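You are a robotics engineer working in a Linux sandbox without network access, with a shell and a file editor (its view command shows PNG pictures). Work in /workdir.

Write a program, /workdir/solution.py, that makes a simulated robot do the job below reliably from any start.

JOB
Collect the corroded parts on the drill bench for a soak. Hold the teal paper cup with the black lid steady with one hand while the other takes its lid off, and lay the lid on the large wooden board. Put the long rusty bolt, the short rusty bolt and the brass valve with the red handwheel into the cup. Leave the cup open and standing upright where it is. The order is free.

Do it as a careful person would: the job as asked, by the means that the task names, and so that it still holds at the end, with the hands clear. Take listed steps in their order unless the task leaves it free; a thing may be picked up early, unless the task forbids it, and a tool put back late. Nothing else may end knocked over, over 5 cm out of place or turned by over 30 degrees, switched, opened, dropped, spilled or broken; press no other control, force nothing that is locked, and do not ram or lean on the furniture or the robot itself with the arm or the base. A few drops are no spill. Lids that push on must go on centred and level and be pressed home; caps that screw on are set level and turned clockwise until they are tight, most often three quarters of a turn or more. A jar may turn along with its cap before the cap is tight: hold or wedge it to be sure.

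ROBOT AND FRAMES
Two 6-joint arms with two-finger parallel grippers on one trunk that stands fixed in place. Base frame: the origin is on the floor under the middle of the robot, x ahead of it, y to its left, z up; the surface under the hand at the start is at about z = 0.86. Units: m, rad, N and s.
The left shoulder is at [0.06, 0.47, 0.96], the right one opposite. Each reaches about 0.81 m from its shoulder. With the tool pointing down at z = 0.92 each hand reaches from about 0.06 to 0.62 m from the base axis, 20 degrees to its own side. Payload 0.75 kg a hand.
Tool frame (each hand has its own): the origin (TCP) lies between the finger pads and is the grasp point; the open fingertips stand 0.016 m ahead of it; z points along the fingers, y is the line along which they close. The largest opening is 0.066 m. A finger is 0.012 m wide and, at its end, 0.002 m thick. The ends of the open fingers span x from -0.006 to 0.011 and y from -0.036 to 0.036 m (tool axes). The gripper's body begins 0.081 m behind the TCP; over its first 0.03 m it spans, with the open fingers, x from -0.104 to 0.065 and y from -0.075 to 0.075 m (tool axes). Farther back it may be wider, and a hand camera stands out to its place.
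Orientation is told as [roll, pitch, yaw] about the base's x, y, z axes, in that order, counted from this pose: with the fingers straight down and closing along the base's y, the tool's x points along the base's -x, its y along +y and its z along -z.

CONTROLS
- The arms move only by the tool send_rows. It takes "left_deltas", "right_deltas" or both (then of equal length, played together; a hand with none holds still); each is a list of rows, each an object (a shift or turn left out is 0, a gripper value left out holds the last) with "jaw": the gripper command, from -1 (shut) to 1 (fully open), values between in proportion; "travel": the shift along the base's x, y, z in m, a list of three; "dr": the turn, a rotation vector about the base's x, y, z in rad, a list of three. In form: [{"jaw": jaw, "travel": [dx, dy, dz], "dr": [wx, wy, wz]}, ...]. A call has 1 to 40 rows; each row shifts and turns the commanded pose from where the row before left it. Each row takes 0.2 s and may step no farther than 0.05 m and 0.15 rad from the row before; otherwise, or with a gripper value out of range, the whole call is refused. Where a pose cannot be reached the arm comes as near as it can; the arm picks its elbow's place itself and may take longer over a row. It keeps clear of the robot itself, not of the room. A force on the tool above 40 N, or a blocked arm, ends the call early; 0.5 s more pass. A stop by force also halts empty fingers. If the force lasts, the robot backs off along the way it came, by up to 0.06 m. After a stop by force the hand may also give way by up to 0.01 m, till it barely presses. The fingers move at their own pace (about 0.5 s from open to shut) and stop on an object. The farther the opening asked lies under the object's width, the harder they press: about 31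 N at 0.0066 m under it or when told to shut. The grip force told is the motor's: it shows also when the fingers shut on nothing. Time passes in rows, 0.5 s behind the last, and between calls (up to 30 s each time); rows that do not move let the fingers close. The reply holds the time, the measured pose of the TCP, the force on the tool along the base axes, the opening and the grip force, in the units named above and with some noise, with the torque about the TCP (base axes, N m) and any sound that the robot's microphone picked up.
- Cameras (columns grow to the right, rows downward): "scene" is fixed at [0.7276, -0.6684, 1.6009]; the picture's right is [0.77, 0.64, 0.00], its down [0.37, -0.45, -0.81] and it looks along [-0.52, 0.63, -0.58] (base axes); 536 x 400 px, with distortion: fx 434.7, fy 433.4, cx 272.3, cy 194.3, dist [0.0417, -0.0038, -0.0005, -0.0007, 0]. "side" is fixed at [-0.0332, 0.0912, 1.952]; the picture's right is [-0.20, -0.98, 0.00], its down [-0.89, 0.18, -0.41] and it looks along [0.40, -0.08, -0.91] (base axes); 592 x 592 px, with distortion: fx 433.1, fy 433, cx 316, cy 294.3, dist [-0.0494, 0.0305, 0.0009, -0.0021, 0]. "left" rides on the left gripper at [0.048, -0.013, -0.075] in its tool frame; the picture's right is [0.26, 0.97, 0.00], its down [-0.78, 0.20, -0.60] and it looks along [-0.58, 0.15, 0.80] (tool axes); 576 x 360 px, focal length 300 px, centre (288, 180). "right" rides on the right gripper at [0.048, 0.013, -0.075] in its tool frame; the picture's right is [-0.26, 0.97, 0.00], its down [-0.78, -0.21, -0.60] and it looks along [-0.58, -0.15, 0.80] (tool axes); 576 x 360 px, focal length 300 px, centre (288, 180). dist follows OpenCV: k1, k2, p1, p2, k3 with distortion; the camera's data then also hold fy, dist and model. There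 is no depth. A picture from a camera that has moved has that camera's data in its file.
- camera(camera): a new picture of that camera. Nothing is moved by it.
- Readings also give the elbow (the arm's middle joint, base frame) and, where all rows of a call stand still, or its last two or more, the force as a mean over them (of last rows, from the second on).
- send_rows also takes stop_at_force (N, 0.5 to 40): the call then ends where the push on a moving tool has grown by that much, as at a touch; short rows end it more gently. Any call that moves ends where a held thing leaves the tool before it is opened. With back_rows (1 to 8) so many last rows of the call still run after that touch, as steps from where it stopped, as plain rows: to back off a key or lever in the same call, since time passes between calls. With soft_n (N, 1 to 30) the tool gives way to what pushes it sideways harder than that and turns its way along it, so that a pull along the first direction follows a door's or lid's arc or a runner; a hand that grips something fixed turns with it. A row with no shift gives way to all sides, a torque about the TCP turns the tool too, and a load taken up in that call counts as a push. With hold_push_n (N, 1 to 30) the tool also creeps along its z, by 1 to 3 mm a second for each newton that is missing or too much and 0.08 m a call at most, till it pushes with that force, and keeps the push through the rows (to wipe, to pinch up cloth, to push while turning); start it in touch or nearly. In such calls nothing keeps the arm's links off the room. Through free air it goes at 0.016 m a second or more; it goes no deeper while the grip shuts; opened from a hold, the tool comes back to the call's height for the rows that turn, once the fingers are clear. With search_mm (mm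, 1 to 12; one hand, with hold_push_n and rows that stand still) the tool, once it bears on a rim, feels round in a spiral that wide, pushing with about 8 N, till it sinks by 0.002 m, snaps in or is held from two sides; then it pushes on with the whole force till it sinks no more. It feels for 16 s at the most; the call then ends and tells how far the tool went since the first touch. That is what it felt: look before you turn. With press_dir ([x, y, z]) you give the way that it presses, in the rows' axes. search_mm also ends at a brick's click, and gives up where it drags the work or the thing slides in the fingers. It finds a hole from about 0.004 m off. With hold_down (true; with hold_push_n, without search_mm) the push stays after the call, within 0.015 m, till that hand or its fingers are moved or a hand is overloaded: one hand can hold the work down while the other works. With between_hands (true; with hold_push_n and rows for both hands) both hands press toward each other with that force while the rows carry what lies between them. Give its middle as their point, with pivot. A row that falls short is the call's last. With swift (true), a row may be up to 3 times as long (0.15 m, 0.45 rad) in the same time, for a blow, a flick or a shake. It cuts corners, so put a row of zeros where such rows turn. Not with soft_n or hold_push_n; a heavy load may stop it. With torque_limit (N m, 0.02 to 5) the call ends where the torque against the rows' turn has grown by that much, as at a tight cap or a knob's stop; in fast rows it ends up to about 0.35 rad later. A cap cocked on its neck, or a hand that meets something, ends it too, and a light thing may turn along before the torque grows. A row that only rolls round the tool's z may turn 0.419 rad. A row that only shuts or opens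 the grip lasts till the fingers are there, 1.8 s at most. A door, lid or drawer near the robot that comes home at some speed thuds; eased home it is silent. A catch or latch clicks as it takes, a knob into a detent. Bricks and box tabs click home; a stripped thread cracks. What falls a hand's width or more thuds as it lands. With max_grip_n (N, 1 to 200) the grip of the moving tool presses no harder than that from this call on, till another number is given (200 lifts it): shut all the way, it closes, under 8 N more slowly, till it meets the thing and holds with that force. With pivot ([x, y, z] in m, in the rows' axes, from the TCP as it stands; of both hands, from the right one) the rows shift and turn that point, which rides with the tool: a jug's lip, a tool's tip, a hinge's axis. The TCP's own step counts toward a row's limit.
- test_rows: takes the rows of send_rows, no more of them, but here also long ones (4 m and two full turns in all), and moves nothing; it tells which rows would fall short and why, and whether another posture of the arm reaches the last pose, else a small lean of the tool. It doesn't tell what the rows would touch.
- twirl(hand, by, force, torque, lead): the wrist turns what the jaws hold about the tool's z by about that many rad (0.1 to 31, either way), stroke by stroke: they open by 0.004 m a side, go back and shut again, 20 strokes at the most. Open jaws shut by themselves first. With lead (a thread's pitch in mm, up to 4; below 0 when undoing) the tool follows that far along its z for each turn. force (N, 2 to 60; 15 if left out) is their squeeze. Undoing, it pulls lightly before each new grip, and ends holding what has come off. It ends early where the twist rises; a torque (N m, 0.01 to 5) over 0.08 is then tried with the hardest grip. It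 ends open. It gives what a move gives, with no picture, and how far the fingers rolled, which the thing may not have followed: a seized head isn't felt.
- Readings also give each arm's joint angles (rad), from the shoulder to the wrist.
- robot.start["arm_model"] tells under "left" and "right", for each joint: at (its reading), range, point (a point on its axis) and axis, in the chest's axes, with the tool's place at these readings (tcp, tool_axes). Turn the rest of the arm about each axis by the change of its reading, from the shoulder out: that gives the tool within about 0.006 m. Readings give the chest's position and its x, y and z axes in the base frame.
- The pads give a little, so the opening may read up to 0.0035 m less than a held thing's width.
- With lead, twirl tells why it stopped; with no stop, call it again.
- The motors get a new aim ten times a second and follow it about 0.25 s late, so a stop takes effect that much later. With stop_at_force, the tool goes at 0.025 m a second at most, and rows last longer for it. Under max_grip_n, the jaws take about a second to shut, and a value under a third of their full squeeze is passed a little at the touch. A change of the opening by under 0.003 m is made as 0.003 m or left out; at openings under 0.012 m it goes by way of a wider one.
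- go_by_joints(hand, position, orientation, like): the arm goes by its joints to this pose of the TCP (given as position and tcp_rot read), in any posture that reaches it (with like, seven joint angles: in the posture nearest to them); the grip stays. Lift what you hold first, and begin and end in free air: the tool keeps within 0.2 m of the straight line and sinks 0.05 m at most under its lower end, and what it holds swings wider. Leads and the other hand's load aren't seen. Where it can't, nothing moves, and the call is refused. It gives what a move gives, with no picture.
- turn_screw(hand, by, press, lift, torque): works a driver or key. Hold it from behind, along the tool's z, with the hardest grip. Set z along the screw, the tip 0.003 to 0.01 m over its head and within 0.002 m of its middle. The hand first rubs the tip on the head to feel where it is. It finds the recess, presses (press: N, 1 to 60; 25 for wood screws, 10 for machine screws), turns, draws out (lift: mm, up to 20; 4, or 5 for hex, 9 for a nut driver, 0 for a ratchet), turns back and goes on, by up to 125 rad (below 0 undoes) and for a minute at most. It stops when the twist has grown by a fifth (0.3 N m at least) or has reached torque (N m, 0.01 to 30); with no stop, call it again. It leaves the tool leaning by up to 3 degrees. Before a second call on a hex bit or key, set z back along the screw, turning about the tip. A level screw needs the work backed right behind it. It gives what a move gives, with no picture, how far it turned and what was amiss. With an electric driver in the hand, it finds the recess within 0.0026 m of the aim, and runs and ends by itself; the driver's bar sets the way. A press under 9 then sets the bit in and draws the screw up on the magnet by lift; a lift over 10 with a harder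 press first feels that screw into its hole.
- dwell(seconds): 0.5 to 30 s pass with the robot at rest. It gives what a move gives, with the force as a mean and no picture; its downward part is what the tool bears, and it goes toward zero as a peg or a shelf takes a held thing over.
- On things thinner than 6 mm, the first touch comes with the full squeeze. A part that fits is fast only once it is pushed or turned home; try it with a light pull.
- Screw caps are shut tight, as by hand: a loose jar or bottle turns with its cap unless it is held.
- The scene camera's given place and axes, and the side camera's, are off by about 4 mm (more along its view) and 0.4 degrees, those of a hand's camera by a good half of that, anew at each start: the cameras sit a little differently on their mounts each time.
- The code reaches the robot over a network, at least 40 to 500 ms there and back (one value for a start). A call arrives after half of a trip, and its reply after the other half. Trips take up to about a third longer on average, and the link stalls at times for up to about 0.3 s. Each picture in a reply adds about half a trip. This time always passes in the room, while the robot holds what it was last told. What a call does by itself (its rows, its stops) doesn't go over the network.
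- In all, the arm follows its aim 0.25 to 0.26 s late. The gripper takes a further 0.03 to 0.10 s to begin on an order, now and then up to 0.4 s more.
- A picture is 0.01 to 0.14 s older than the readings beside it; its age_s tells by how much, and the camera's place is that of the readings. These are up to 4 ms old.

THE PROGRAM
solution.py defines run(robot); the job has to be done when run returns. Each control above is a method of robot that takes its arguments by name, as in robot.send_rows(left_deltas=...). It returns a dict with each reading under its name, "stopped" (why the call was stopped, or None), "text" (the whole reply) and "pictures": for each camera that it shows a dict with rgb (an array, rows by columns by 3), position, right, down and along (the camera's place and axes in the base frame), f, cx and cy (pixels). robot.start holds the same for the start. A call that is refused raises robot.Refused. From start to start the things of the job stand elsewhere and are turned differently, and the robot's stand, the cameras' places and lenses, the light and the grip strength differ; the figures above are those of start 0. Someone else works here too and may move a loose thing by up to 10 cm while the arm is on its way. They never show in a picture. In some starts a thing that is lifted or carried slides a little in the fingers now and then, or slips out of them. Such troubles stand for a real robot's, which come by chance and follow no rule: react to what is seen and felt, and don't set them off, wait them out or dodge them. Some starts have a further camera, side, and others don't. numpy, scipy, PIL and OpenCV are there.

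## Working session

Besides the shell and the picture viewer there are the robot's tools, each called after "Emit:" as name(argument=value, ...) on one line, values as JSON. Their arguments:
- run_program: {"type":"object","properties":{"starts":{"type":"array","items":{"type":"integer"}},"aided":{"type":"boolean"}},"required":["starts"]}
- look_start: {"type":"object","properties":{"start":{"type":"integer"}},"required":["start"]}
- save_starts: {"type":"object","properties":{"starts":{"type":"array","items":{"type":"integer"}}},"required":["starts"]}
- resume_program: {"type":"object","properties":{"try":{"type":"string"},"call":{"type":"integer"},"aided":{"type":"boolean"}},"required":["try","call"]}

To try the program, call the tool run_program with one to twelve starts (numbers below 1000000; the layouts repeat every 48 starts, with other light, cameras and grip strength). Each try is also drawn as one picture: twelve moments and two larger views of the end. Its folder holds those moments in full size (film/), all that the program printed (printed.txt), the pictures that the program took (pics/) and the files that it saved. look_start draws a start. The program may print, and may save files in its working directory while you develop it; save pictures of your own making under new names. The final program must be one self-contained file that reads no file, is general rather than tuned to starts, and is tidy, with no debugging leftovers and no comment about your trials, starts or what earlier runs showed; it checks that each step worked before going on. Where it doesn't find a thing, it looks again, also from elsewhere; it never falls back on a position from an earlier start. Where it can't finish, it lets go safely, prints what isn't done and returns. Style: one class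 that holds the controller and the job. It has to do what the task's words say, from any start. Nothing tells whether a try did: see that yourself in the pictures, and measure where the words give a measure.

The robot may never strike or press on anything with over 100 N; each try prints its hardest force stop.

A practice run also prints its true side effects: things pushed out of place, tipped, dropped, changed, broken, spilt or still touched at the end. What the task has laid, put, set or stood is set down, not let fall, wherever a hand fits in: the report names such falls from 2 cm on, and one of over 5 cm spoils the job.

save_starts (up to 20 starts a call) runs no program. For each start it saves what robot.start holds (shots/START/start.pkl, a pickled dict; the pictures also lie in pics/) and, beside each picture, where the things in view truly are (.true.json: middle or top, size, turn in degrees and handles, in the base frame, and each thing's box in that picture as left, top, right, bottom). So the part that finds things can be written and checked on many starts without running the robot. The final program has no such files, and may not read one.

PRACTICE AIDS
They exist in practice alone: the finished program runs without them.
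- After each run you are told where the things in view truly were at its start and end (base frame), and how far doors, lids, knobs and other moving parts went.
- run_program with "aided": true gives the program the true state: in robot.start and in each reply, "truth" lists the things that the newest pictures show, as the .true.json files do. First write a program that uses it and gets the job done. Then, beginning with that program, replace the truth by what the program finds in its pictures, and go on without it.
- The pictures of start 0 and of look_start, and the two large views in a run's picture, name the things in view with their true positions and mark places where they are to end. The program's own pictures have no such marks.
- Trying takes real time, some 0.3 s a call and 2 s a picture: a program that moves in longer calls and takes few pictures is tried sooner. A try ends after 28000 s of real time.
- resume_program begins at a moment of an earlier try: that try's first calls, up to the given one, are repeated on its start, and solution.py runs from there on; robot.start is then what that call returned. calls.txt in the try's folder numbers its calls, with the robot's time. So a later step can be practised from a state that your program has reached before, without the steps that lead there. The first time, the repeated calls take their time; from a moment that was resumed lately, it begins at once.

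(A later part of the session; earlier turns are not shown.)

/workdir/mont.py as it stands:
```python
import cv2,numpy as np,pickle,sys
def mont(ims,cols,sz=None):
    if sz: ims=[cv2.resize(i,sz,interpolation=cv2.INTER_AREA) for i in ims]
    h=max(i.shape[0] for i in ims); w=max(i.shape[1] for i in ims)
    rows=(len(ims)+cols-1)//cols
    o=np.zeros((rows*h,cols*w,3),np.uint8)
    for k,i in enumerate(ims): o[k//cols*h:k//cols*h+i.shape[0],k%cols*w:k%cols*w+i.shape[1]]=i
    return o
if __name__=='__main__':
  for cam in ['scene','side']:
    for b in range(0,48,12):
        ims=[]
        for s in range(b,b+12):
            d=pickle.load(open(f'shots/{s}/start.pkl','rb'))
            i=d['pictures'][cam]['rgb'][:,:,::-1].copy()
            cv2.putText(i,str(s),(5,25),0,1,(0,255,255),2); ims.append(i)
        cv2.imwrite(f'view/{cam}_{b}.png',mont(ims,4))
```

```bash
cd /workdir && cat src/e_job.py src/z_run.py devrun.py
```

```text
    # --------------------------------------------------------------------------------- the cup

    def cup_grip(self, heading, back=0.0, up=0.0, place=None):
        """The left hand's pose about the cup's foot, the only place narrow enough for the fingers."""
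        foot = np.r_[self.cup[:2] if place is None else place, TABLE + 0.029 + up]
        return foot - level(heading) * (0.013 + back), tool_axes(heading, 0.5)

    def see_cup(self, hand):
        """Sights the cup from where the hand is, else from elsewhere; tells whether it stood as thought."""
        before = self.cup
        if self.sight_cup(self.look(hand)):
            return norm(self.cup[:2] - before[:2]) < 0.015
        self.find_cup([self.look(camera) for camera in self.cameras])
        self.calibrate(hand, 1)
        return False

    def hold_cup(self):
        for _ in range(0 if self.cup_held else 5):
            self.open("left")
            outward = heading_of(self.cup[:3] - SHOULDER["left"])
            options = [SimpleNamespace(heading=outward + by, cost=abs(by), poses=[
                self.cup_grip(outward + by, *where) for where in ((0.09, 0.05), (0.06, 0.004), (0, 0))])
                for by in np.arange(-0.9, 1.3, 0.1)]
            grip = self.begin("left", self.plan("left", options, self.world("left", ("cup", "bench"))))
            if grip is None:
                self.rest("right")
                continue
            if not self.see_cup("left"):
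                continue
            self.glide("left", *self.cup_grip(grip.heading, 0.06, 0.004), step=0.01, within=0.003)
            if not self.see_cup("left"):
                self.shift("left", 0.05 * UP)
                continue
            self.glide("left", *self.cup_grip(grip.heading, 0.03), step=0.005, within=0.0012)
            self.glide("left", *self.cup_grip(grip.heading), step=0.004, within=0.002)
            self.cup_held = True
            if self.close("left", 10) > 0.05:
                break
            self.release_cup()
        return self.cup_held

    def release_cup(self):
        if self.cup_held:
            self.open("left")
            back = -level(heading_of(self.pose("left")[1][:, 2]))
            self.shift("left", 0.06 * back + 0.004 * UP, 0.005)
            self.shift("left", 0.02 * back + 0.05 * UP)
            self.cup_held = False
            self.doubt_cup(0.003, 0.03)
        self.rest("left")

    def move_cup(self, places):
        """Slides the held cup to the best of these places, or lifts it over what lies in the way."""
        heading, options = heading_of(self.pose("left")[1][:, 2]), []
        for place, lift, by in product(places, (0.002, 0.07), np.arange(-0.9, 0.91, 0.3)):
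            crowded = sum(max(0.14 - norm(part.place - place), 0) for part in self.parts.values())
            poses = [self.cup_grip(heading, 0, lift), self.cup_grip(heading + by, 0, lift, place),
                     self.cup_grip(heading + by, 0, 0, place), self.cup_grip(heading + by, 0.05, 0.004, place)]
            options.append(SimpleNamespace(place=place, poses=poses,
                                           cost=5 * norm(place - self.cup[:2]) + 10 * (lift + crowded) + abs(by)))
        world = self.world("left", ("bench",))
        world.load, world.cup = in_tool(cup_balls(self.cup), *self.pose("left")), self.cup - [0, 0, 1, 0, 0]
        plans = self.plan("left", options, world, 0.0, from_here=True)
        if not plans:
            return False
        arrived = all(self.glide("left", *pose, step=0.005, within=0.002) for pose in plans[0].poses[:3])
        place, axes = self.pose("left")
        self.state[CUP_STATE] = [*(place + 0.013 * level(heading_of(axes[:, 2])))[:2], CUP_FOOT, 0, 0]
        self.doubt_cup(0.005, 0.03)
        return self.regrip_cup() and arrived

    def regrip_cup(self):
        """Lets the cup settle on its foot and takes it again."""
        self.open("left")
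        return self.close("left", 10) > 0.05

    def bring_cup_in_reach(self):
        """Moves the cup toward the right hand if that can't get at its lid where it stands."""
        if norm(self.cup[:2] - SHOULDER["right"][:2]) < 0.78 and self.lid_plans():
            return True
        grid = MAP[::5, ::5, :2][self.wood[::5, ::5] < -0.06]
        reach, way = norm(grid - SHOULDER["right"][:2]), norm(grid - self.cup[:2])
        return self.move_cup(grid[(reach > 0.66) & (reach < 0.75) & (grid[:, 0] > 0.345) & (way > 0.03) & (way < 0.35)])

    # --------------------------------------------------------------------------------- the lid

    def lid_grip(self, grip, radius, up, opening):
        """The right hand's pose with its lower fingertip at this radius and height above the rim."""
        axes = cup_axes(self.cup) @ tool_axes(grip.heading, LID_DIP, grip.roll)
        upward = axes[:, 1] * np.sign(axes[2, 1])
        tip = on_cup(self.cup, grip.heading + np.pi, CUP_RIM + up, radius)
        return tip - TIP * axes[:, 2] + opening / 2 * upward, axes

    def lid_plans(self):
        outward = heading_of(self.cup[:3] - SHOULDER["right"])
        options = [SimpleNamespace(heading=outward + by, roll=roll, cost=abs(by))
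                   for by in np.arange(-0.6, 0.61, 0.1) for roll in (np.pi / 2, -np.pi / 2)]
        for option in options:
            option.poses = [self.lid_grip(option, *where, 0.056) for where in ((0.09, -0.007), (0.042, -0.007))]
            option.poses += [self.lid_grip(option, *where, 0.03) for where in ((0.018, 0.011), (0.03, 0.05))]
        return self.plan("right", options, self.world("right", ("cup",), 0.056))

    def take_lid(self, press):
        """Prises the lid's edge up with the lower finger, slides that under it and shuts the grip."""
        self.open("right", 0.056)
        grip = self.begin("right", self.lid_plans())
        self.doubt_cup(0.003, 0.03)
        if grip is None or not self.see_cup("right"):
            return False
        self.glide("right", *self.lid_grip(grip, 0.055, -0.009, 0.056), step=0.01, within=0.0015)
        self.glide("right", *self.lid_grip(grip, 0.043 - press, -0.006, 0.056), step=0.004, within=0.0012)
        for opening in np.arange(0.048, 0.025, -0.004):
            self.open("right", opening)
            if self.lid_loose:
                break
        else:
            self.glide("right", *self.lid_grip(grip, 0.09, 0.0, opening), step=0.01)
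            return False
        for radius in (0.04, 0.034, 0.018):
            self.glide("right", *self.lid_grip(grip, radius, 0.011, opening), step=0.002)
        self.close("right", 10)
        self.glide("right", *self.lid_grip(grip, 0.025, 0.055, 0.016), step=0.005)
        if not self.holds_lid():
            return False
        self.load["right"], self.cup_height = lid_balls(LID_LEAD * UP, np.eye(3)[:, [0, 2, 1]]), CUP_RIM
        return True

    def holds_lid(self):
        return 0.011 < self.opening("right") < 0.022

    def lay_plans(self, room, height):
        """Ways to lay the lid at a height, well inside a region of the map."""
        options, upper = [], np.sign(self.pose("right")[1][2, 1])
        cells = np.argwhere(room[::3, ::3] > LID_RADIUS + 0.012) * 3
        for cell, by, dip in product(cells[::1 + len(cells) // 40], np.arange(-0.9, 0.91, 0.3), (0.45, 0.55, 0.7)):
            spot = np.r_[MAP[tuple(cell)][:2], height]
            heading = heading_of(spot - SHOULDER["right"]) + by
            axes = max((tool_axes(heading, dip, roll) for roll in (np.pi / 2, -np.pi / 2)), key=lambda a: upper * a[2, 1])
            edge = spot + LID_RADIUS * level(heading) + 0.003 * UP
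            place = edge - (LID_LEAD + LID_RADIUS) * axes[:, 2] + 0.008 * upper * axes[:, 1]
            back = place - 0.035 * level(heading) + 0.004 * UP
            options.append(SimpleNamespace(
                spot=spot, cost=0.3 * abs(by) + 3 * dip + norm(spot - SHOULDER["right"]) - 20 * room[tuple(cell)],
                poses=[(place + 0.06 * UP, axes), (place, axes), (back, axes), (back + 0.06 * UP, axes)]))
        return self.plan("right", options, self.world("right", ("bench", "load"), WIDE), 0.004)

    def lay_lid(self, room, height):
        """Sets the lid's far edge down and lowers its near edge on the opening finger."""
        plan = self.begin("right", self.lay_plans(room(), height))
        if plan is None or not self.holds_lid():
            return False
        self.notice(self.look("right"))
        if map_value(room(), plan.spot) < LID_RADIUS + 0.008:
            return False
        self.glide("right", plan.poses[1][0] + 0.012 * UP, plan.poses[1][1], step=0.01, within=0.002)
        self.glide("right", *plan.poses[1], step=0.004)
        for opening in (0.025, 0.04, 0.055, WIDE):
            self.open("right", opening)
        self.load["right"], self.lid = None, plan.spot
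        for pose in plan.poses[2:]:
            self.glide("right", *pose, step=0.005)
        return True

    def lid_on_board(self):
        """Looks for the lid where it was laid; tells whether it lies wholly on the board."""
        for _ in range(0 if self.lid is None else 3):
            view = self.look_at(self.lid)
            lid = view and find_lid(self.past_cup(view), BOARD_TOP)
            if lid is not None:
                self.lid = lid
                return map_value(self.wood, lid) > LID_RADIUS - 0.01
        return False

    def open_cup(self):
        for press in (0, 0.002, 0.003, 0.004):
            if self.hold_cup() and self.bring_cup_in_reach() and self.take_lid(press):
                break
        else:
            return False
        self.regrip_cup()
        return any(self.lay_lid(lambda: self.wood, BOARD_TOP) for _ in range(3))

    # ------------------------------------------------------------------------------- the parts

    def part_grip(self, part, grip, back=0.0):
        """The pose that grips a part near one end, the fingers tilted toward its other end."""
        shape, end = PARTS[part.name], level(part.heading + grip.end)
        axes = turn(grip.lean * end) @ tool_axes(part.heading + grip.end + np.pi, np.pi / 2 - grip.tilt, grip.roll)
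        point = part_pose(part)[0] + shape.grip * end
        fingers = np.vstack([finger_points(grip.wide, side) for side in (1, -1)]) @ axes.T
        depth = min((point[2] - part.support + fingers[:, 2].min()) / -axes[2, 2], -0.003)
        inward = unit((SHOULDER[grip.hand] - point) * [1, 1, 0])
        return point + (depth - back) * axes[:, 2] + 0.3 * max(back - 0.03, 0) * inward, axes

    def grasped(self, part, grip):
        """A gripped part as balls in the tool frame, and the way to its free end."""
        place, axes = self.part_grip(part, grip)
        return in_tool(part_balls(part), place, axes), -level(part.heading + grip.end) @ axes

    def pick_plans(self, hand, part):
        """The best grips of a part that also suit for putting it into the cup."""
        options = []
        for end, roll, tilt, lean in product((0, np.pi), (0, np.pi), (0, 0.25, 0.5, 0.75), (0, -0.17, 0.17, -0.35, 0.35)):
            if part.name == "valve" and tilt < 0.2:
                continue
            grip = SimpleNamespace(hand=hand, end=end, roll=roll, tilt=tilt, lean=lean,
                                   wide=PARTS[part.name].wide - 0.03 * abs(lean))
            grip.cost = 0.3 * (end > 0 and part.name != "valve") + abs(tilt - 0.3) + 4 * abs(lean) + 0.1 * roll
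            grip.poses = [self.part_grip(part, grip, back) for back in (0.09, 0.03, 0)]
            options.append(grip)
        plans = self.plan(hand, options, self.world(hand, ("bench", part.name), PARTS[part.name].wide), 0.004, 12)
        return [plan for plan in plans if self.drop_plans(hand, part.name, *self.grasped(part, plan), 1)][:4]

    def drop_plans(self, hand, name, load, down, keep=4):
        """Ways to lower a load, which hangs along 'down' (tool axes), as far into the cup as the hand gets."""
        mouth, options = on_cup(self.cup, 0, CUP_RIM, 0), []
        outward = heading_of(mouth - SHOULDER[hand])
        mouth += PARTS[name].aside * level(heading_of(mouth - SHOULDER["right"]) + np.pi / 2)
        for by, slant in product(np.arange(-1.2, 1.21, 0.15), (0, -0.15) if name == "valve" else (0, -0.15, -0.3, 0.15)):
            dip = np.arcsin(down[2]) + slant
            axes = tool_axes(outward + by, dip, 0 if down[0] > 0 else np.pi)
            balls = load[:, :3] @ axes.T
            middle = ((balls + load[:, 3:]).max(0) + (balls - load[:, 3:]).min(0)) / 2
            reach = 0.044 + middle @ -level(outward + by)
            low = max(0.018 + 0.18 * reach - reach * np.tan(dip), 0.016 * np.sin(dip) - 0.02)
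            place = mouth - middle * [1, 1, 0] + low * UP
            above = place + (0.018 - low - (balls[:, 2] - load[:, 3]).min()) * UP
            away = place + 0.03 * UP - 0.05 * axes[:, 2]
            options.append(SimpleNamespace(cost=0.5 * abs(by) + 2 * abs(slant),
                                           poses=[(above, axes), (place, axes), (away, axes)]))
        return self.plan(hand, options, self.world(hand, ("cup", "load"), 0.04), 0.004, keep)

    def holds(self, hand, name):
        low, high = PARTS[name].held
        return low < self.opening(hand) < high

    def pick(self, hand, name):
        """Takes a part from the bench; returns its grip, or None if it has moved or isn't held."""
        planned = self.parts[name]
        grip = self.begin(hand, self.pick_plans(hand, planned))
        if grip is None:
            return None
        self.open(hand, grip.wide)
        for back, step in ((0.03, 0.01), (0, 0.004)):
            self.notice(self.look(hand))
            part = self.parts.get(name)
            if part is None or norm(part.place - planned.place) > 0.012 or np.cos(part.heading - planned.heading) < 0.97:
                self.glide(hand, *grip.poses[0])
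                return None
            self.glide(hand, *self.part_grip(part, grip, back), step=step, within=0.0015)
        self.close(hand)
        if not self.holds(hand, name):
            self.open(hand, grip.wide)
        grip.poses = [self.part_grip(part, grip, back) for back in (0.09, 0.03, 0)]
        for pose in grip.poses[1::-1]:
            self.glide(hand, *pose, step=0.008)
        del self.parts[name]
        if not self.holds(hand, name):
            return None
        self.load[hand], grip.down = self.grasped(part, grip)
        return grip

    def put_in_cup(self, hand, name, grip):
        plan = self.begin(hand, self.drop_plans(hand, name, self.load[hand], grip.down))
        if plan is None or not self.holds(hand, name):
            return False
        self.glide(hand, *plan.poses[0], step=0.01, within=0.002)
        self.glide(hand, *plan.poses[1], step=0.006, within=0.004)
        if norm(self.pose(hand)[0] - plan.poses[1][0]) > 0.012:
            self.glide(hand, *plan.poses[0], step=0.01)
            return False
        self.open(hand, self.opening(hand) + 0.018)
        self.load[hand] = None
        self.glide(hand, *plan.poses[2], step=0.01)
        return True

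    def put_back(self, hand, name, grip):
        """Sets a part down where it was taken, if the hand still holds it."""
        if self.holds(hand, name) and self.swing(hand, grip.first):
            for pose in grip.poses:
                self.glide(hand, *pose, step=0.008, within=0.003)
            self.open(hand, grip.wide)
            self.glide(hand, *grip.poses[0])
        self.load[hand] = None

    def collect(self, name):
        """Puts a part into the cup: by the right hand while the left steadies the cup, else by either."""
        place = None
        for _ in range(6):
            if not (name in self.parts and self.parts[name].near or self.survey([name], place)):
                return False
            place, hand = self.parts[name].place, "right"
            if not self.pick_plans(hand, self.parts[name]):
                self.release_cup()
                if not self.pick_plans(hand, self.parts[name]):
                    hand = "left"
                    self.rest("right")
                    self.calibrate(hand, 1)
            grip = self.pick(hand, name)
            if grip is not None and self.put_in_cup(hand, name, grip):
                self.wanted.remove(name)
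                return True
            if grip is not None:
                self.put_back(hand, name, grip)
        return False

    # --------------------------------------------------------------------------------- the job

    def prepare(self):
        """Finds the cup and the drill, calibrates both arms and surveys the bench."""
        views = [self.look(camera, self.reading["pictures"][camera]) for camera in self.cameras + list(SIDE)]
        for swing in (0, 0.5, 0.9):
            if self.find_cup(views):
                break
            self.find_drill()
            for hand in SIDE:
                self.swing(hand, REST - [swing * SIDE[hand], 0, 0, 0, 0, 0])
            views = [self.look(camera) for camera in self.cameras + list(SIDE)]
        for hand in SIDE:
            self.find_drill()
            if not self.calibrate(hand, 4):
                return False
            self.calibrate_camera(hand)
            self.rest("left")
        self.find_drill()
        self.survey(self.wanted)
        return self.find_board()

    def work(self):
        if not self.prepare() or not self.hold_cup():
            return
        self.cup_home = self.cup[:2]
        if not self.open_cup():
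            return
        self.lid_on_board()
        for name in list(self.wanted):
            self.collect(name)
        self.rest("right")
        if norm(self.cup[:2] - self.cup_home) > 0.015 and self.hold_cup():
            self.move_cup([self.cup_home])
        self.release_cup()


def run(robot):
    SoakJob(robot).work()
"""dev wrapper: builds the program from src/ and adds logging against the truth"""
import glob,pickle,time,traceback,sys
exec(compile(''.join(open(f).read() for f in sorted(glob.glob('/workdir/src/[a-y]_*.py'))),'/workdir/main.py','exec'))
open('/workdir/main.py','w').write(''.join(open(f).read() for f in sorted(glob.glob('/workdir/src/[a-z]_*.py'))))
np.set_printoptions(precision=4,suppress=True,linewidth=220)
A=np.array
SHORT={'paper coffee cup':'cup','cup lid':'lid','long rusty bolt':'long bolt','short rusty bolt':'short bolt','tarnished brass valve':'valve'}
def mm(v): return str((A(v)*1000).round(0).astype(int).tolist()).replace(' ','')
class Dev(SoakJob):
    def __init__(s,robot):
        s.truth={}; s.n=0; s.depth=0; s.keep=[]; s.watch=()
        if 'pictures' not in robot.start or 'scene' not in robot.start['pictures']: robot.start['pictures']={'scene':None,'side':None}
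        s.take(robot.start); super().__init__(robot)
    def take(s,r):
        for t in r.get('truth',[]): s.truth[SHORT.get(t['name'],t['name'])]=t
    def p(s,*a):
        with open('log.txt','a') as f: print(f"{s.n:3d} {s.reading['time']:5.0f}"+' '*s.depth,*a,file=f)
    def tr(s,*names): return ' '.join(f"{n}{mm(s.truth[n]['centre'])}y{s.truth[n]['yaw']:.0f}t{s.truth[n]['tilt']}" for n in names or ('cup','lid') if n in s.truth)
    def show(s,h,tag=''):
        p,R=s.pose(h); s.p(tag,h[0],mm(p),'F',np.round(s.reading[h+'_contact_force'],0),'op',s.opening(h),s.reading[h+'_grasp_force'],s.tr(*s.watch))
    def call(s,control,**k):
        try: r=super().call(control,**k)
        except s.robot.Refused as e: s.p('REFUSED',control,e); raise
        s.n+=1; s.take(r)
        extra=[l for l in r['text'].split('\n') if not l.startswith(('left_','right_','time','chest')) and 'joints allow' not in l and control!='camera']
        if extra or r['stopped']: s.p('NOTE',control,r['stopped'],extra)
        return r
    def look(s,camera,picture=None):
        v=super().look(camera,picture); v.camera=camera; v.n=s.n; v.truth=dict(s.truth); return v
    def sight_cup(s,v):
        ok=super().sight_cup(v); s.p('sight',v.camera,ok,getattr(v,'cup_moved',''),mm(on_cup(s.cup,0,.0785,0)),np.degrees(s.cup[3:]).round(1),s.tr('cup')); return ok
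    def cal(s):
        for h in SIDE:
            e=s.errors(h); sd=np.sqrt(np.diag(s.doubt))[ARM_STATE[h]]; s.p('cal',h,np.degrees(e[:6]).round(2),(e[6:9]*1000).round(1),'sd',np.degrees(sd[:6]).round(2),(sd[6:9]*1000).round(1))
    def dump(s,name='snap'):
        d={k:v for k,v in vars(s).items() if k not in('robot','views','keep')}; d['reading']={k:v for k,v in s.reading.items() if k!='pictures'}
        pickle.dump(d,open(name+'.pkl','wb'))
    def restore(s,path):
        d=pickle.load(open(path,'rb')); d.pop('reading'); vars(s).update(d)
    def dump_views(s):
        for v in s.views: s.place_view(v)
        pickle.dump(s.colours,open('colours.pkl','wb'))
        pickle.dump([{k:(x.astype(np.uint8) if k=='rgb' else x) for k,x in vars(v).items() if k not in('light','red','blue','teal','bench','wood','grey','rust','brass','wheel')} for v in s.views],open('views.pkl','wb'))
def _short(x):
    if isinstance(x,SimpleNamespace): return '{'+' '.join(f'{k}={v:.2f}' for k,v in vars(x).items() if k in('end','roll','tilt','lean','heading') )+'}' if not hasattr(x,'rgb') else 'view'
    if isinstance(x,np.ndarray): return mm(x) if x.size<4 else '..'
    return '' if callable(x) else str(x)
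def _wrap(n):
    f=getattr(SoakJob,n)
    def g(s,*a,**k):
        if n in('pick','put_in_cup'): s.watch=('cup',a[1])
        elif n in('take_lid','lay_lid','hold_cup','move_cup'): s.watch=()
        s.depth+=1; t0=time.process_time(); n0=s.n
        try: r=f(s,*a,**k)
        finally: s.depth-=1
        if s.n>n0 or r is False or r is None: s.p(f'<{n}({",".join(map(_short,a))})',_short(r),f'from {n0}',s.tr(*s.watch) if n not in('look_at','survey','calibrate','rest') else '')
        if n=='calibrate' and a[0]=='right' and a[1]>1: s.cal()
        if n in('prepare',): s.p('drill',mm(s.drill),s.truth.get('drill press table',{}).get('centre')); s.dump('prep')
        if n in('hold_cup','bring_cup_in_reach','open_cup','collect') and s.n>n0: s.dump(f'snap{s.n}')
        return r
    setattr(Dev,n,g)
for _n in 'prepare calibrate survey find_board look_at hold_cup release_cup move_cup regrip_cup bring_cup_in_reach take_lid lay_lid lid_on_board open_cup pick put_in_cup put_back collect rest'.split(): _wrap(_n)
def _notice(s,v):
    old=dict(s.parts); SoakJob.notice(s,v); out=[]
    for n in PARTS:
        p=s.parts.get(n); t=s.truth.get(n)
        if p is not old.get(n):
            if p is None: out.append(n[0]+':LOST'); continue
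            a=(np.degrees(p.heading)-t['yaw'])%360-180 if t else 0
            if n=='valve': a=(a+90)%180-90
            out.append(f"{n[0]}:{mm(p.place-t['centre'][:2]) if t else '?'}{a:.0f}d"+(f' r{p.roll:.0f}' if p.roll else '')+f' f{p.found:.2f}m{p.missed:.2f}b{p.beside:.2f}c{p.clear:.2f}')
    v.noticed=(s.cup,s.cup_height,old); s.p('notice',v.camera,f'w{s.wood.max():.3f}',*out)
Dev.notice=_notice
def _close(s,h,*a):
    r=SoakJob.close(s,h,*a); s.show(h,'closed'); return r
Dev.close=_close
def main(robot,f=None):
    j=Dev(robot)
    try: (f or Dev.work)(j)
    except Exception: j.p(traceback.format_exc()); raise
    finally: j.p('END',j.wanted,f'cpu{time.process_time():.0f}',j.tr('cup','lid',*PARTS)); j.dump_views()
```

```bash
cd /workdir && cat src/c_things.py; cat lv.py dv.py; ls runs | tail -30; cat runs/026_start3/log.txt | tail -60
```

```text
def on_map(view, mask, height):
    """A view's mask as it falls on the bench's map at a height; hidden cells are left out."""
    pixels = project(view, MAP + (height - TABLE) * UP).astype(np.float32)
    steep = view.place[2] - height > 0.4 * norm(MAP[..., :2] - view.place[:2])
    return steep & (cv2.remap((mask & (view.hidden == 0)).astype(np.uint8), pixels, None, cv2.INTER_NEAREST) > 0)


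def closed(mask, gap):
    """A mask on the map with its gaps up to this width filled."""
    return cv2.morphologyEx(mask.astype(np.uint8), cv2.MORPH_CLOSE, np.ones((int(gap / CELL) | 1,) * 2)) > 0


def opened(mask, width):
    """A mask on the map without what is narrower than this."""
    return ~closed(~mask, width)


def wood_evidence(view):
    """For each cell of the map: 1 if the view shows a piece of wood on it, -1 if bare bench, else 0."""
    wood = np.all([closed(on_map(view, view.wood, z), 0.02) for z in (TABLE + 0.003, BOARD_TOP)], axis=0)
    bare = on_map(view, view.bench, TABLE) | on_map(view, view.bench, BOARD_TOP)
    return np.where(wood & (MAP[..., 0] > 0.33), 1.0, -1.0 * bare)


def distances(mask):
    """How far each cell of the map lies inside a mask (m)."""
    return CELL * cv2.distanceTransform(np.pad(mask, 1, "edge").astype(np.uint8), cv2.DIST_L2, 5)[1:-1, 1:-1]


def map_value(field, points):
    cells = np.clip(np.round((points[..., :2] - MAP[0, 0, :2]) / CELL).astype(int), 0, np.array(field.shape) - 1)
    return field[cells[..., 0], cells[..., 1]]


def drill_evidence(view):
    """How much more dark than bright bench the drill's outline would cover at each of its places (m2)."""
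    votes = ((1.0 * view.grey - (view.bench & (view.light > -0.3))) * (view.hidden == 0))[::4, ::4]
    ground = at_height(view, 4 * np.argwhere(np.ones_like(votes))[:, ::-1], TABLE)
    on_bench = ((ground - view.place) @ view.axes[:, 2] > 0) & np.all(np.abs(ground[:, :2] - [0.57, 0.5]) < [0.24, 0.6], 1)
    votes *= on_bench.reshape(votes.shape)
    corners = np.array([list(product(*box.reshape(2, 3).T)) for box in DRILL[:3]])
    covered = [votes[reduce(paint_hull, boxes, np.zeros(votes.shape, np.uint8)) > 0].sum()
               for boxes in project(view, DRILL_PLACES[:, None, None] + corners) / 4]
    return covered * (4 * norm(DRILL_PLACES + TABLE * UP - view.place) / view.lens[0, 0]) ** 2


def cover(view, balls, pixels):
    """How much of each pixel the balls cover."""
    radii = balls[:, 3] * view.lens[0, 0] / np.maximum((balls[:, :3] - view.place) @ view.axes[:, 2], 0.02)
    offsets = pixels[:, None] - project(view, balls[:, :3])
    return np.clip(radii + 0.5 - np.sqrt(np.einsum("ijk,ijk->ij", offsets, offsets)), 0, 1)


def fit_part(view, guesses):
    """Moves the best of the guessed parts till its outline covers the most of its colours.

    Shares of that outline's area: found is on those colours, missed on bare ground, beside left out.
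    """
    name, middle = guesses[0].name, np.r_[guesses[0].place, guesses[0].support + 0.015]
    scale = view.lens[0, 0] / max((middle - view.place) @ view.axes[:, 2], 0.05)
    steps = np.arange(-0.13 * scale, 0.13 * scale, max(1, round(0.0018 * scale)))
    pixels = np.round(project(view, middle) + np.stack(np.meshgrid(steps, steps), -1).reshape(-1, 2))
    reach = np.vstack([part_balls(guess) for guess in guesses]) + [0, 0, 0, 0.018]
    pixels = pixels[cover(view, reach[::1 + len(reach) // 60], pixels).max(1) > 0]
    free = view.hidden == 0
    colours = (view.brass, view.wheel) if name == "valve" else (view.rust,)
    match = np.stack([sample(colour & free, pixels) for colour in colours], -1)
    ground = sample((view.bench | view.wood) & free, pixels) * (1 - match.max(1))
    wheel = PARTS[name].balls[:, 2] > 0.03

    def rated(part, way=0.0, angle=0.0):
        part = SimpleNamespace(**{**vars(part), "place": part.place + way, "heading": part.heading + angle})
        covered = cover(view, part_balls(part), pixels)
        rim = covered[:, wheel].max(1, initial=0)
        body = covered[:, ~wheel].max(1) * (1 - rim)
        sums = (body @ match.max(1) + rim @ match[:, -1], body @ ground + rim @ (ground + match[:, 0]),
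                (1 - body - rim) @ match.max(1))
        part.found, part.missed, part.beside = np.array(sums) / ((body + rim).sum() + 1e-6)
        part.score = sums[0] - sums[1]
        return part

    def refined(part):
        for step in (0.006, 0.003, 0.0015, 0.0007):
            for _ in range(6):
                along = step * level(part.heading)[:2]
                moves = ((along, 0), (along[::-1] * [-1, 1], 0), (0 * along, step / 0.03))
                best = max((rated(part, sign * way, sign * angle) for way, angle in moves for sign in (1, -1)), key=score)
                if best.score <= part.score:
                    break
                part = best
        return part

    score = attrgetter("score")
    part = max(map(refined, sorted(map(rated, guesses), key=score)[-3:]), key=score)
    ring = cover(view, part_balls(part) + [0, 0, 0, 0.01], pixels).max(1) - cover(view, part_balls(part), pixels).max(1)
    part.clear = ring @ ground / (ring.sum() + 1e-6)
    part.whole = min(part.found, part.clear) > (0.5 if name == "valve" else 0.7) and part.beside < 0.5
    part.near = view.hand is not None
    return part


def patches(view, mask, least, most):
    """The pixels of each patch of a mask that lies on the bench and is of about this area (m2)."""
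    count, labels = cv2.connectedComponents(grown(mask & (view.hidden == 0), 1).astype(np.uint8))
    for i in np.flatnonzero(np.bincount(labels[mask], minlength=count) > 8):
        pixels = np.argwhere((labels == i) & mask)[:, ::-1]
        middle = at_height(view, pixels.mean(0), TABLE + 0.02)[0]
        area = len(pixels) * ((middle - view.place) @ view.axes[:, 2] / view.lens[0, 0]) ** 2
        steep = view.place[2] - TABLE > 0.45 * norm(middle - view.place) and (middle - view.place) @ view.axes[:, 2] > 0
        if i and steep and least < area < most and 0.22 < middle[0] < 0.8 and abs(middle[1]) < 0.68:
            yield pixels


def find_parts(view, names, wood):
    """The best fit of each of these parts that a view shows as a whole, on the bench or on the wood."""
    def guess(name, place, heading, roll=0.0):
        return SimpleNamespace(name=name, place=place[:2], heading=heading, roll=roll, support=support)

    def support_of(pixels):
        return BOARD_TOP if map_value(wood, at_height(view, pixels.mean(0), BOARD_TOP + 0.01)[0]) > 0.01 else TABLE

    fits = []
    for pixels in patches(view, view.rust & ~grown(view.wheel, 2), 0.0003, 0.003) if set(names) - {"valve"} else ():
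        support = support_of(pixels)
        points = at_height(view, pixels, support + 0.008)
        along = np.linalg.svd(points - points.mean(0), full_matrices=False)[2][0]
        first, last = np.percentile((points - points.mean(0)) @ along, [1, 99])
        name, half = ("long bolt", 0.054) if last - first > 0.092 else ("short bolt", 0.039)
        if name in names and 0.05 < last - first < 0.14:
            fits.append(fit_part(view, [guess(name, points.mean(0) + along * (end - sign * half), heading_of(along) + flip)
                                        for end, sign in ((first, -1), (last, 1)) for flip in (0, np.pi)]))
    for pixels in patches(view, view.wheel, 0.00005, 0.002) if "valve" in names else ():
        support, guesses = support_of(pixels), []
        for heading, roll in product(np.arange(12) * np.pi / 6, PARTS["valve"].rolls):
            origin, axes = part_pose(guess("valve", np.zeros(2), heading, roll))
            hub = origin + 0.038 * axes[:, 2]
            guesses.append(guess("valve", at_height(view, pixels.mean(0), hub[2])[0] - hub, heading, roll))
        fits.append(fit_part(view, guesses))
    return {fit.name: fit for fit in sorted(fits, key=lambda fit: fit.found - fit.missed - fit.beside) if fit.whole}


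def find_lid(view, height):
    """The middle of the lid if a view shows it lying at this height, else None."""
    dark = on_map(view, view.grey, height + 0.012)
    other = on_map(view, view.bench | view.wood, height + 0.012)
    radius = CELL * norm(np.moveaxis(np.mgrid[-18:19, -18:19], 0, -1))
    disc, ring = radius < LID_RADIUS - 0.004, (radius > LID_RADIUS + 0.012) & (radius < LID_RADIUS + 0.025)
    inside, outside = (cv2.filter2D(1.0 * dark - other, -1, kernel / kernel.sum()) for kernel in (disc, ring))
    best = np.unravel_index((inside - outside).argmax(), inside.shape)
    return np.r_[MAP[best][:2], height] if inside[best] > 0.6 and outside[best] < -0.6 else None
"""lv.py RUN cam [cols] [scale] [indices]: montage of a run's pictures"""
import sys,glob,cv2,numpy as np,os
from mont import mont
run=sorted(glob.glob(f'runs/{sys.argv[1]}*'))[-1]
cams=sys.argv[2].split(',')
cols=int(sys.argv[3]) if len(sys.argv)>3 else 3
sc=float(sys.argv[4]) if len(sys.argv)>4 else 1
fs=[f for f in sorted(glob.glob(run+'/pics/*.png')) if any(f.endswith(c+'.png') for c in cams)]
if len(sys.argv)>5: fs=eval('fs'+sys.argv[5])
ims=[]
for f in fs:
    i=cv2.imread(f); i=(255*(i/255.)**float(os.environ.get('G',0.8))).astype(np.uint8)
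    i=cv2.resize(i,None,fx=sc,fy=sc,interpolation=cv2.INTER_AREA if sc<1 else cv2.INTER_CUBIC)
    cv2.putText(i,os.path.basename(f)[:-4],(5,18),0,.6,(0,255,255),2); ims.append(i)
cv2.imwrite('view/c.png',mont(ims,cols))
import glob
exec(''.join(open(f).read() for f in sorted(glob.glob('/workdir/src/[a-c]_*.py'))))
import pickle,vis,lib,time,json
from mont import mont
np.set_printoptions(precision=4,suppress=True,linewidth=200)
A=np.array
def hide_own(v,c,q,op):
    p,R,_=forward(c,q)
    for sd in (1,-1): paint_hull(v.hidden,project(v,p+finger_points(op,sd)@R.T))
def sview(d,c):
    v=make_view(d['pictures'][c])
    for h in SIDE:
        q=lib.q6(h,d[h+'_joint angles'])
        if h==c: hide_own(v,c,q,.066); v.hand=c
        else: paint_arm(v,arm_balls(h,q,.066))
    v.hidden=grown(v.hidden,5).astype(np.uint8)
    b=bench_colours(v); u=b[b.max(1)<250]; u=np.median(u if len(u)>20 else b,0)
    balance(v,u*np.median(b[:,1])/u[1]); return v
NAMES={'long bolt':'long rusty bolt','short bolt':'short rusty bolt','valve':'tarnished brass valve'}
def truth(s):
    d={}
    for f in glob.glob(f'/workdir/shots/{s}/pics/*.true.json'):
        for t in json.load(open(f))['things']: d[t['name']]=t
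    return d
004_start0
005_start2
006_start2
007_start2
008_start2
009_start2
010_start2
011_start2
012_start2
013_start16
013_start18
013_start19
014_start16
014_start19
014_start2
015_start19
015_start2
016_start2
017_start2
018_start2
019_start2
020_start2
021_start2
022_start2
023_start2
024_start2
025_start0
025_start3
026_start0
026_start3
  5     7   sight left True False [327,33,941] [0. 0.] cup[325,34,941]y58t0
 10    15   sight left True False [317,35,941] [0. 0.] cup[325,34,941]y58t0
 14    21   sight left True False [317,34,941] [0. 0.] cup[325,34,941]y58t0
 16    25   sight left True False [316,34,941] [0. 0.] cup[325,34,941]y58t0
 16    25  <calibrate(left,4) True from 0 
 20    34  <rest(left) True from 16 
 23    38   sight right True False [318,34,941] [0. 0.] cup[325,34,941]y58t0
 28    46   sight right True False [322,37,941] [-0.  0.] cup[325,34,941]y58t0
 32    52   sight right True False [320,36,941] [-0.  0.] cup[325,34,941]y58t0
 34    56   sight right True False [321,36,941] [-0.  0.] cup[325,34,941]y58t0
 34    56  <calibrate(right,4) True from 20 
 34    56  cal left [ 0.49 -0.12  0.29 -1.18  1.02  2.51] [-0.7 -0.9 -0.8] sd [0.2  0.16 0.16 0.08 0.06 0.2 ] [0.3 0.3 0.5]
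 34    56  cal right [ 0.99 -0.13 -0.07 -1.18 -0.08 -0.28] [-0.5  2.1 -1.5] sd [0.17 0.16 0.17 0.08 0.06 0.26] [0.6 0.6 0.9]
 35    56   notice scene w0.076 s:[-7,11]-1d f0.84m0.16b0.03c0.70
 36    56   notice side w0.080 v:[-9,2]0d f0.68m0.08b0.08c0.78
 39    65    notice right w0.076 l:[-3,3]1d f0.93m0.05b0.07c0.95 s:[-3,4]-0d f0.90m0.09b0.04c0.98 v:[0,3]3d f0.65m0.14b0.06c0.51
 39    65   <look_at([429,-250]) view from 36 
 39    65  <survey(['long bolt', 'short bolt', 'valve']) True from 34 
 41    68    notice right w0.076 s:[-2,3]-0d f0.88m0.02b0.09c0.75
 41    68   <look_at([587,-97,860],0.36) view from 39 
 41    68  <find_board() True from 39 cup[325,34,941]y58t0 lid[325,34,1032]y58t0
 41    68 <prepare() True from 0 cup[325,34,941]y58t0 lid[325,34,1032]y58t0
 41    68 drill [530,450,0,540,450,0] [0.54, 0.455, 1.041]
 47    78  sight left True False [320,35,941] [-0.  0.] cup[325,34,941]y58t0
 49    81  sight left True False [320,35,941] [-0.  0.] cup[325,34,941]y58t0
 53    90  closed l [314,46,888] F [-4.  6.  6.] op 0.0601 9.4 cup[327,33,941]y59t0 lid[327,33,1032]y59t0
 53    90 <hold_cup() True from 41 cup[327,33,941]y59t0 lid[327,33,1032]y59t0
 57    96   sight right False  [320,35,941] [-0.  0.] cup[327,33,941]y59t0
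 61   100    sight right False  [320,35,941] [-0.  0.] cup[327,32,941]y59t0
 63   104    sight right False  [320,35,941] [-0.  0.] cup[327,32,941]y59t0
 65   106    sight right True False [323,41,937] [-0.3  2.8] cup[327,32,941]y59t0
 65   106   <calibrate(right,1) True from 59 
 65   106  <take_lid(0) False from 53 cup[327,32,941]y59t0 lid[327,32,1032]y59t0
 70   114   sight right False  [323,41,937] [-0.3  2.8] cup[327,32,941]y59t0
 74   118    sight right True False [326,36,939] [0.5 0.8] cup[328,32,941]y59t0
 74   118   <calibrate(right,1) True from 72 
 74   118  <take_lid(0.002) False from 65 cup[328,32,941]y59t0 lid[328,32,1032]y59t0
 77   122   sight right True False [326,34,940] [0.7 0.7] cup[328,32,941]y59t0
 87   140  <take_lid(0.003) False from 74 cup[331,35,943]y60t3 lid[334,39,1033]y60t3
 90   143   sight right True False [328,38,941] [2.2 3.2] cup[331,34,943]y60t3
100   159   NOTE send_rows None ['heard: pop']
101   160   NOTE send_rows None ['heard: snap']
103   165   NOTE send_rows None ['heard: pop']
105   169   closed r [312,23,1057] F [-3. -7.  2.] op 0.0 16.6 cup[333,36,944]y61t7 lid[350,203,868]y112t180
106   171  <take_lid(0.004) False from 87 cup[333,36,944]y61t7 lid[350,203,868]y112t180
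106   171 <open_cup() False from 53 cup[333,36,944]y61t7 lid[350,203,868]y112t180
106   171 END ['long bolt', 'short bolt', 'valve'] cpu22 cup[333,36,944]y61t7 lid[350,203,868]y112t180 long bolt[397,-165,868]y163t3 short bolt[436,-261,868]y-69t4 valve[299,-414,888]y77t0
```

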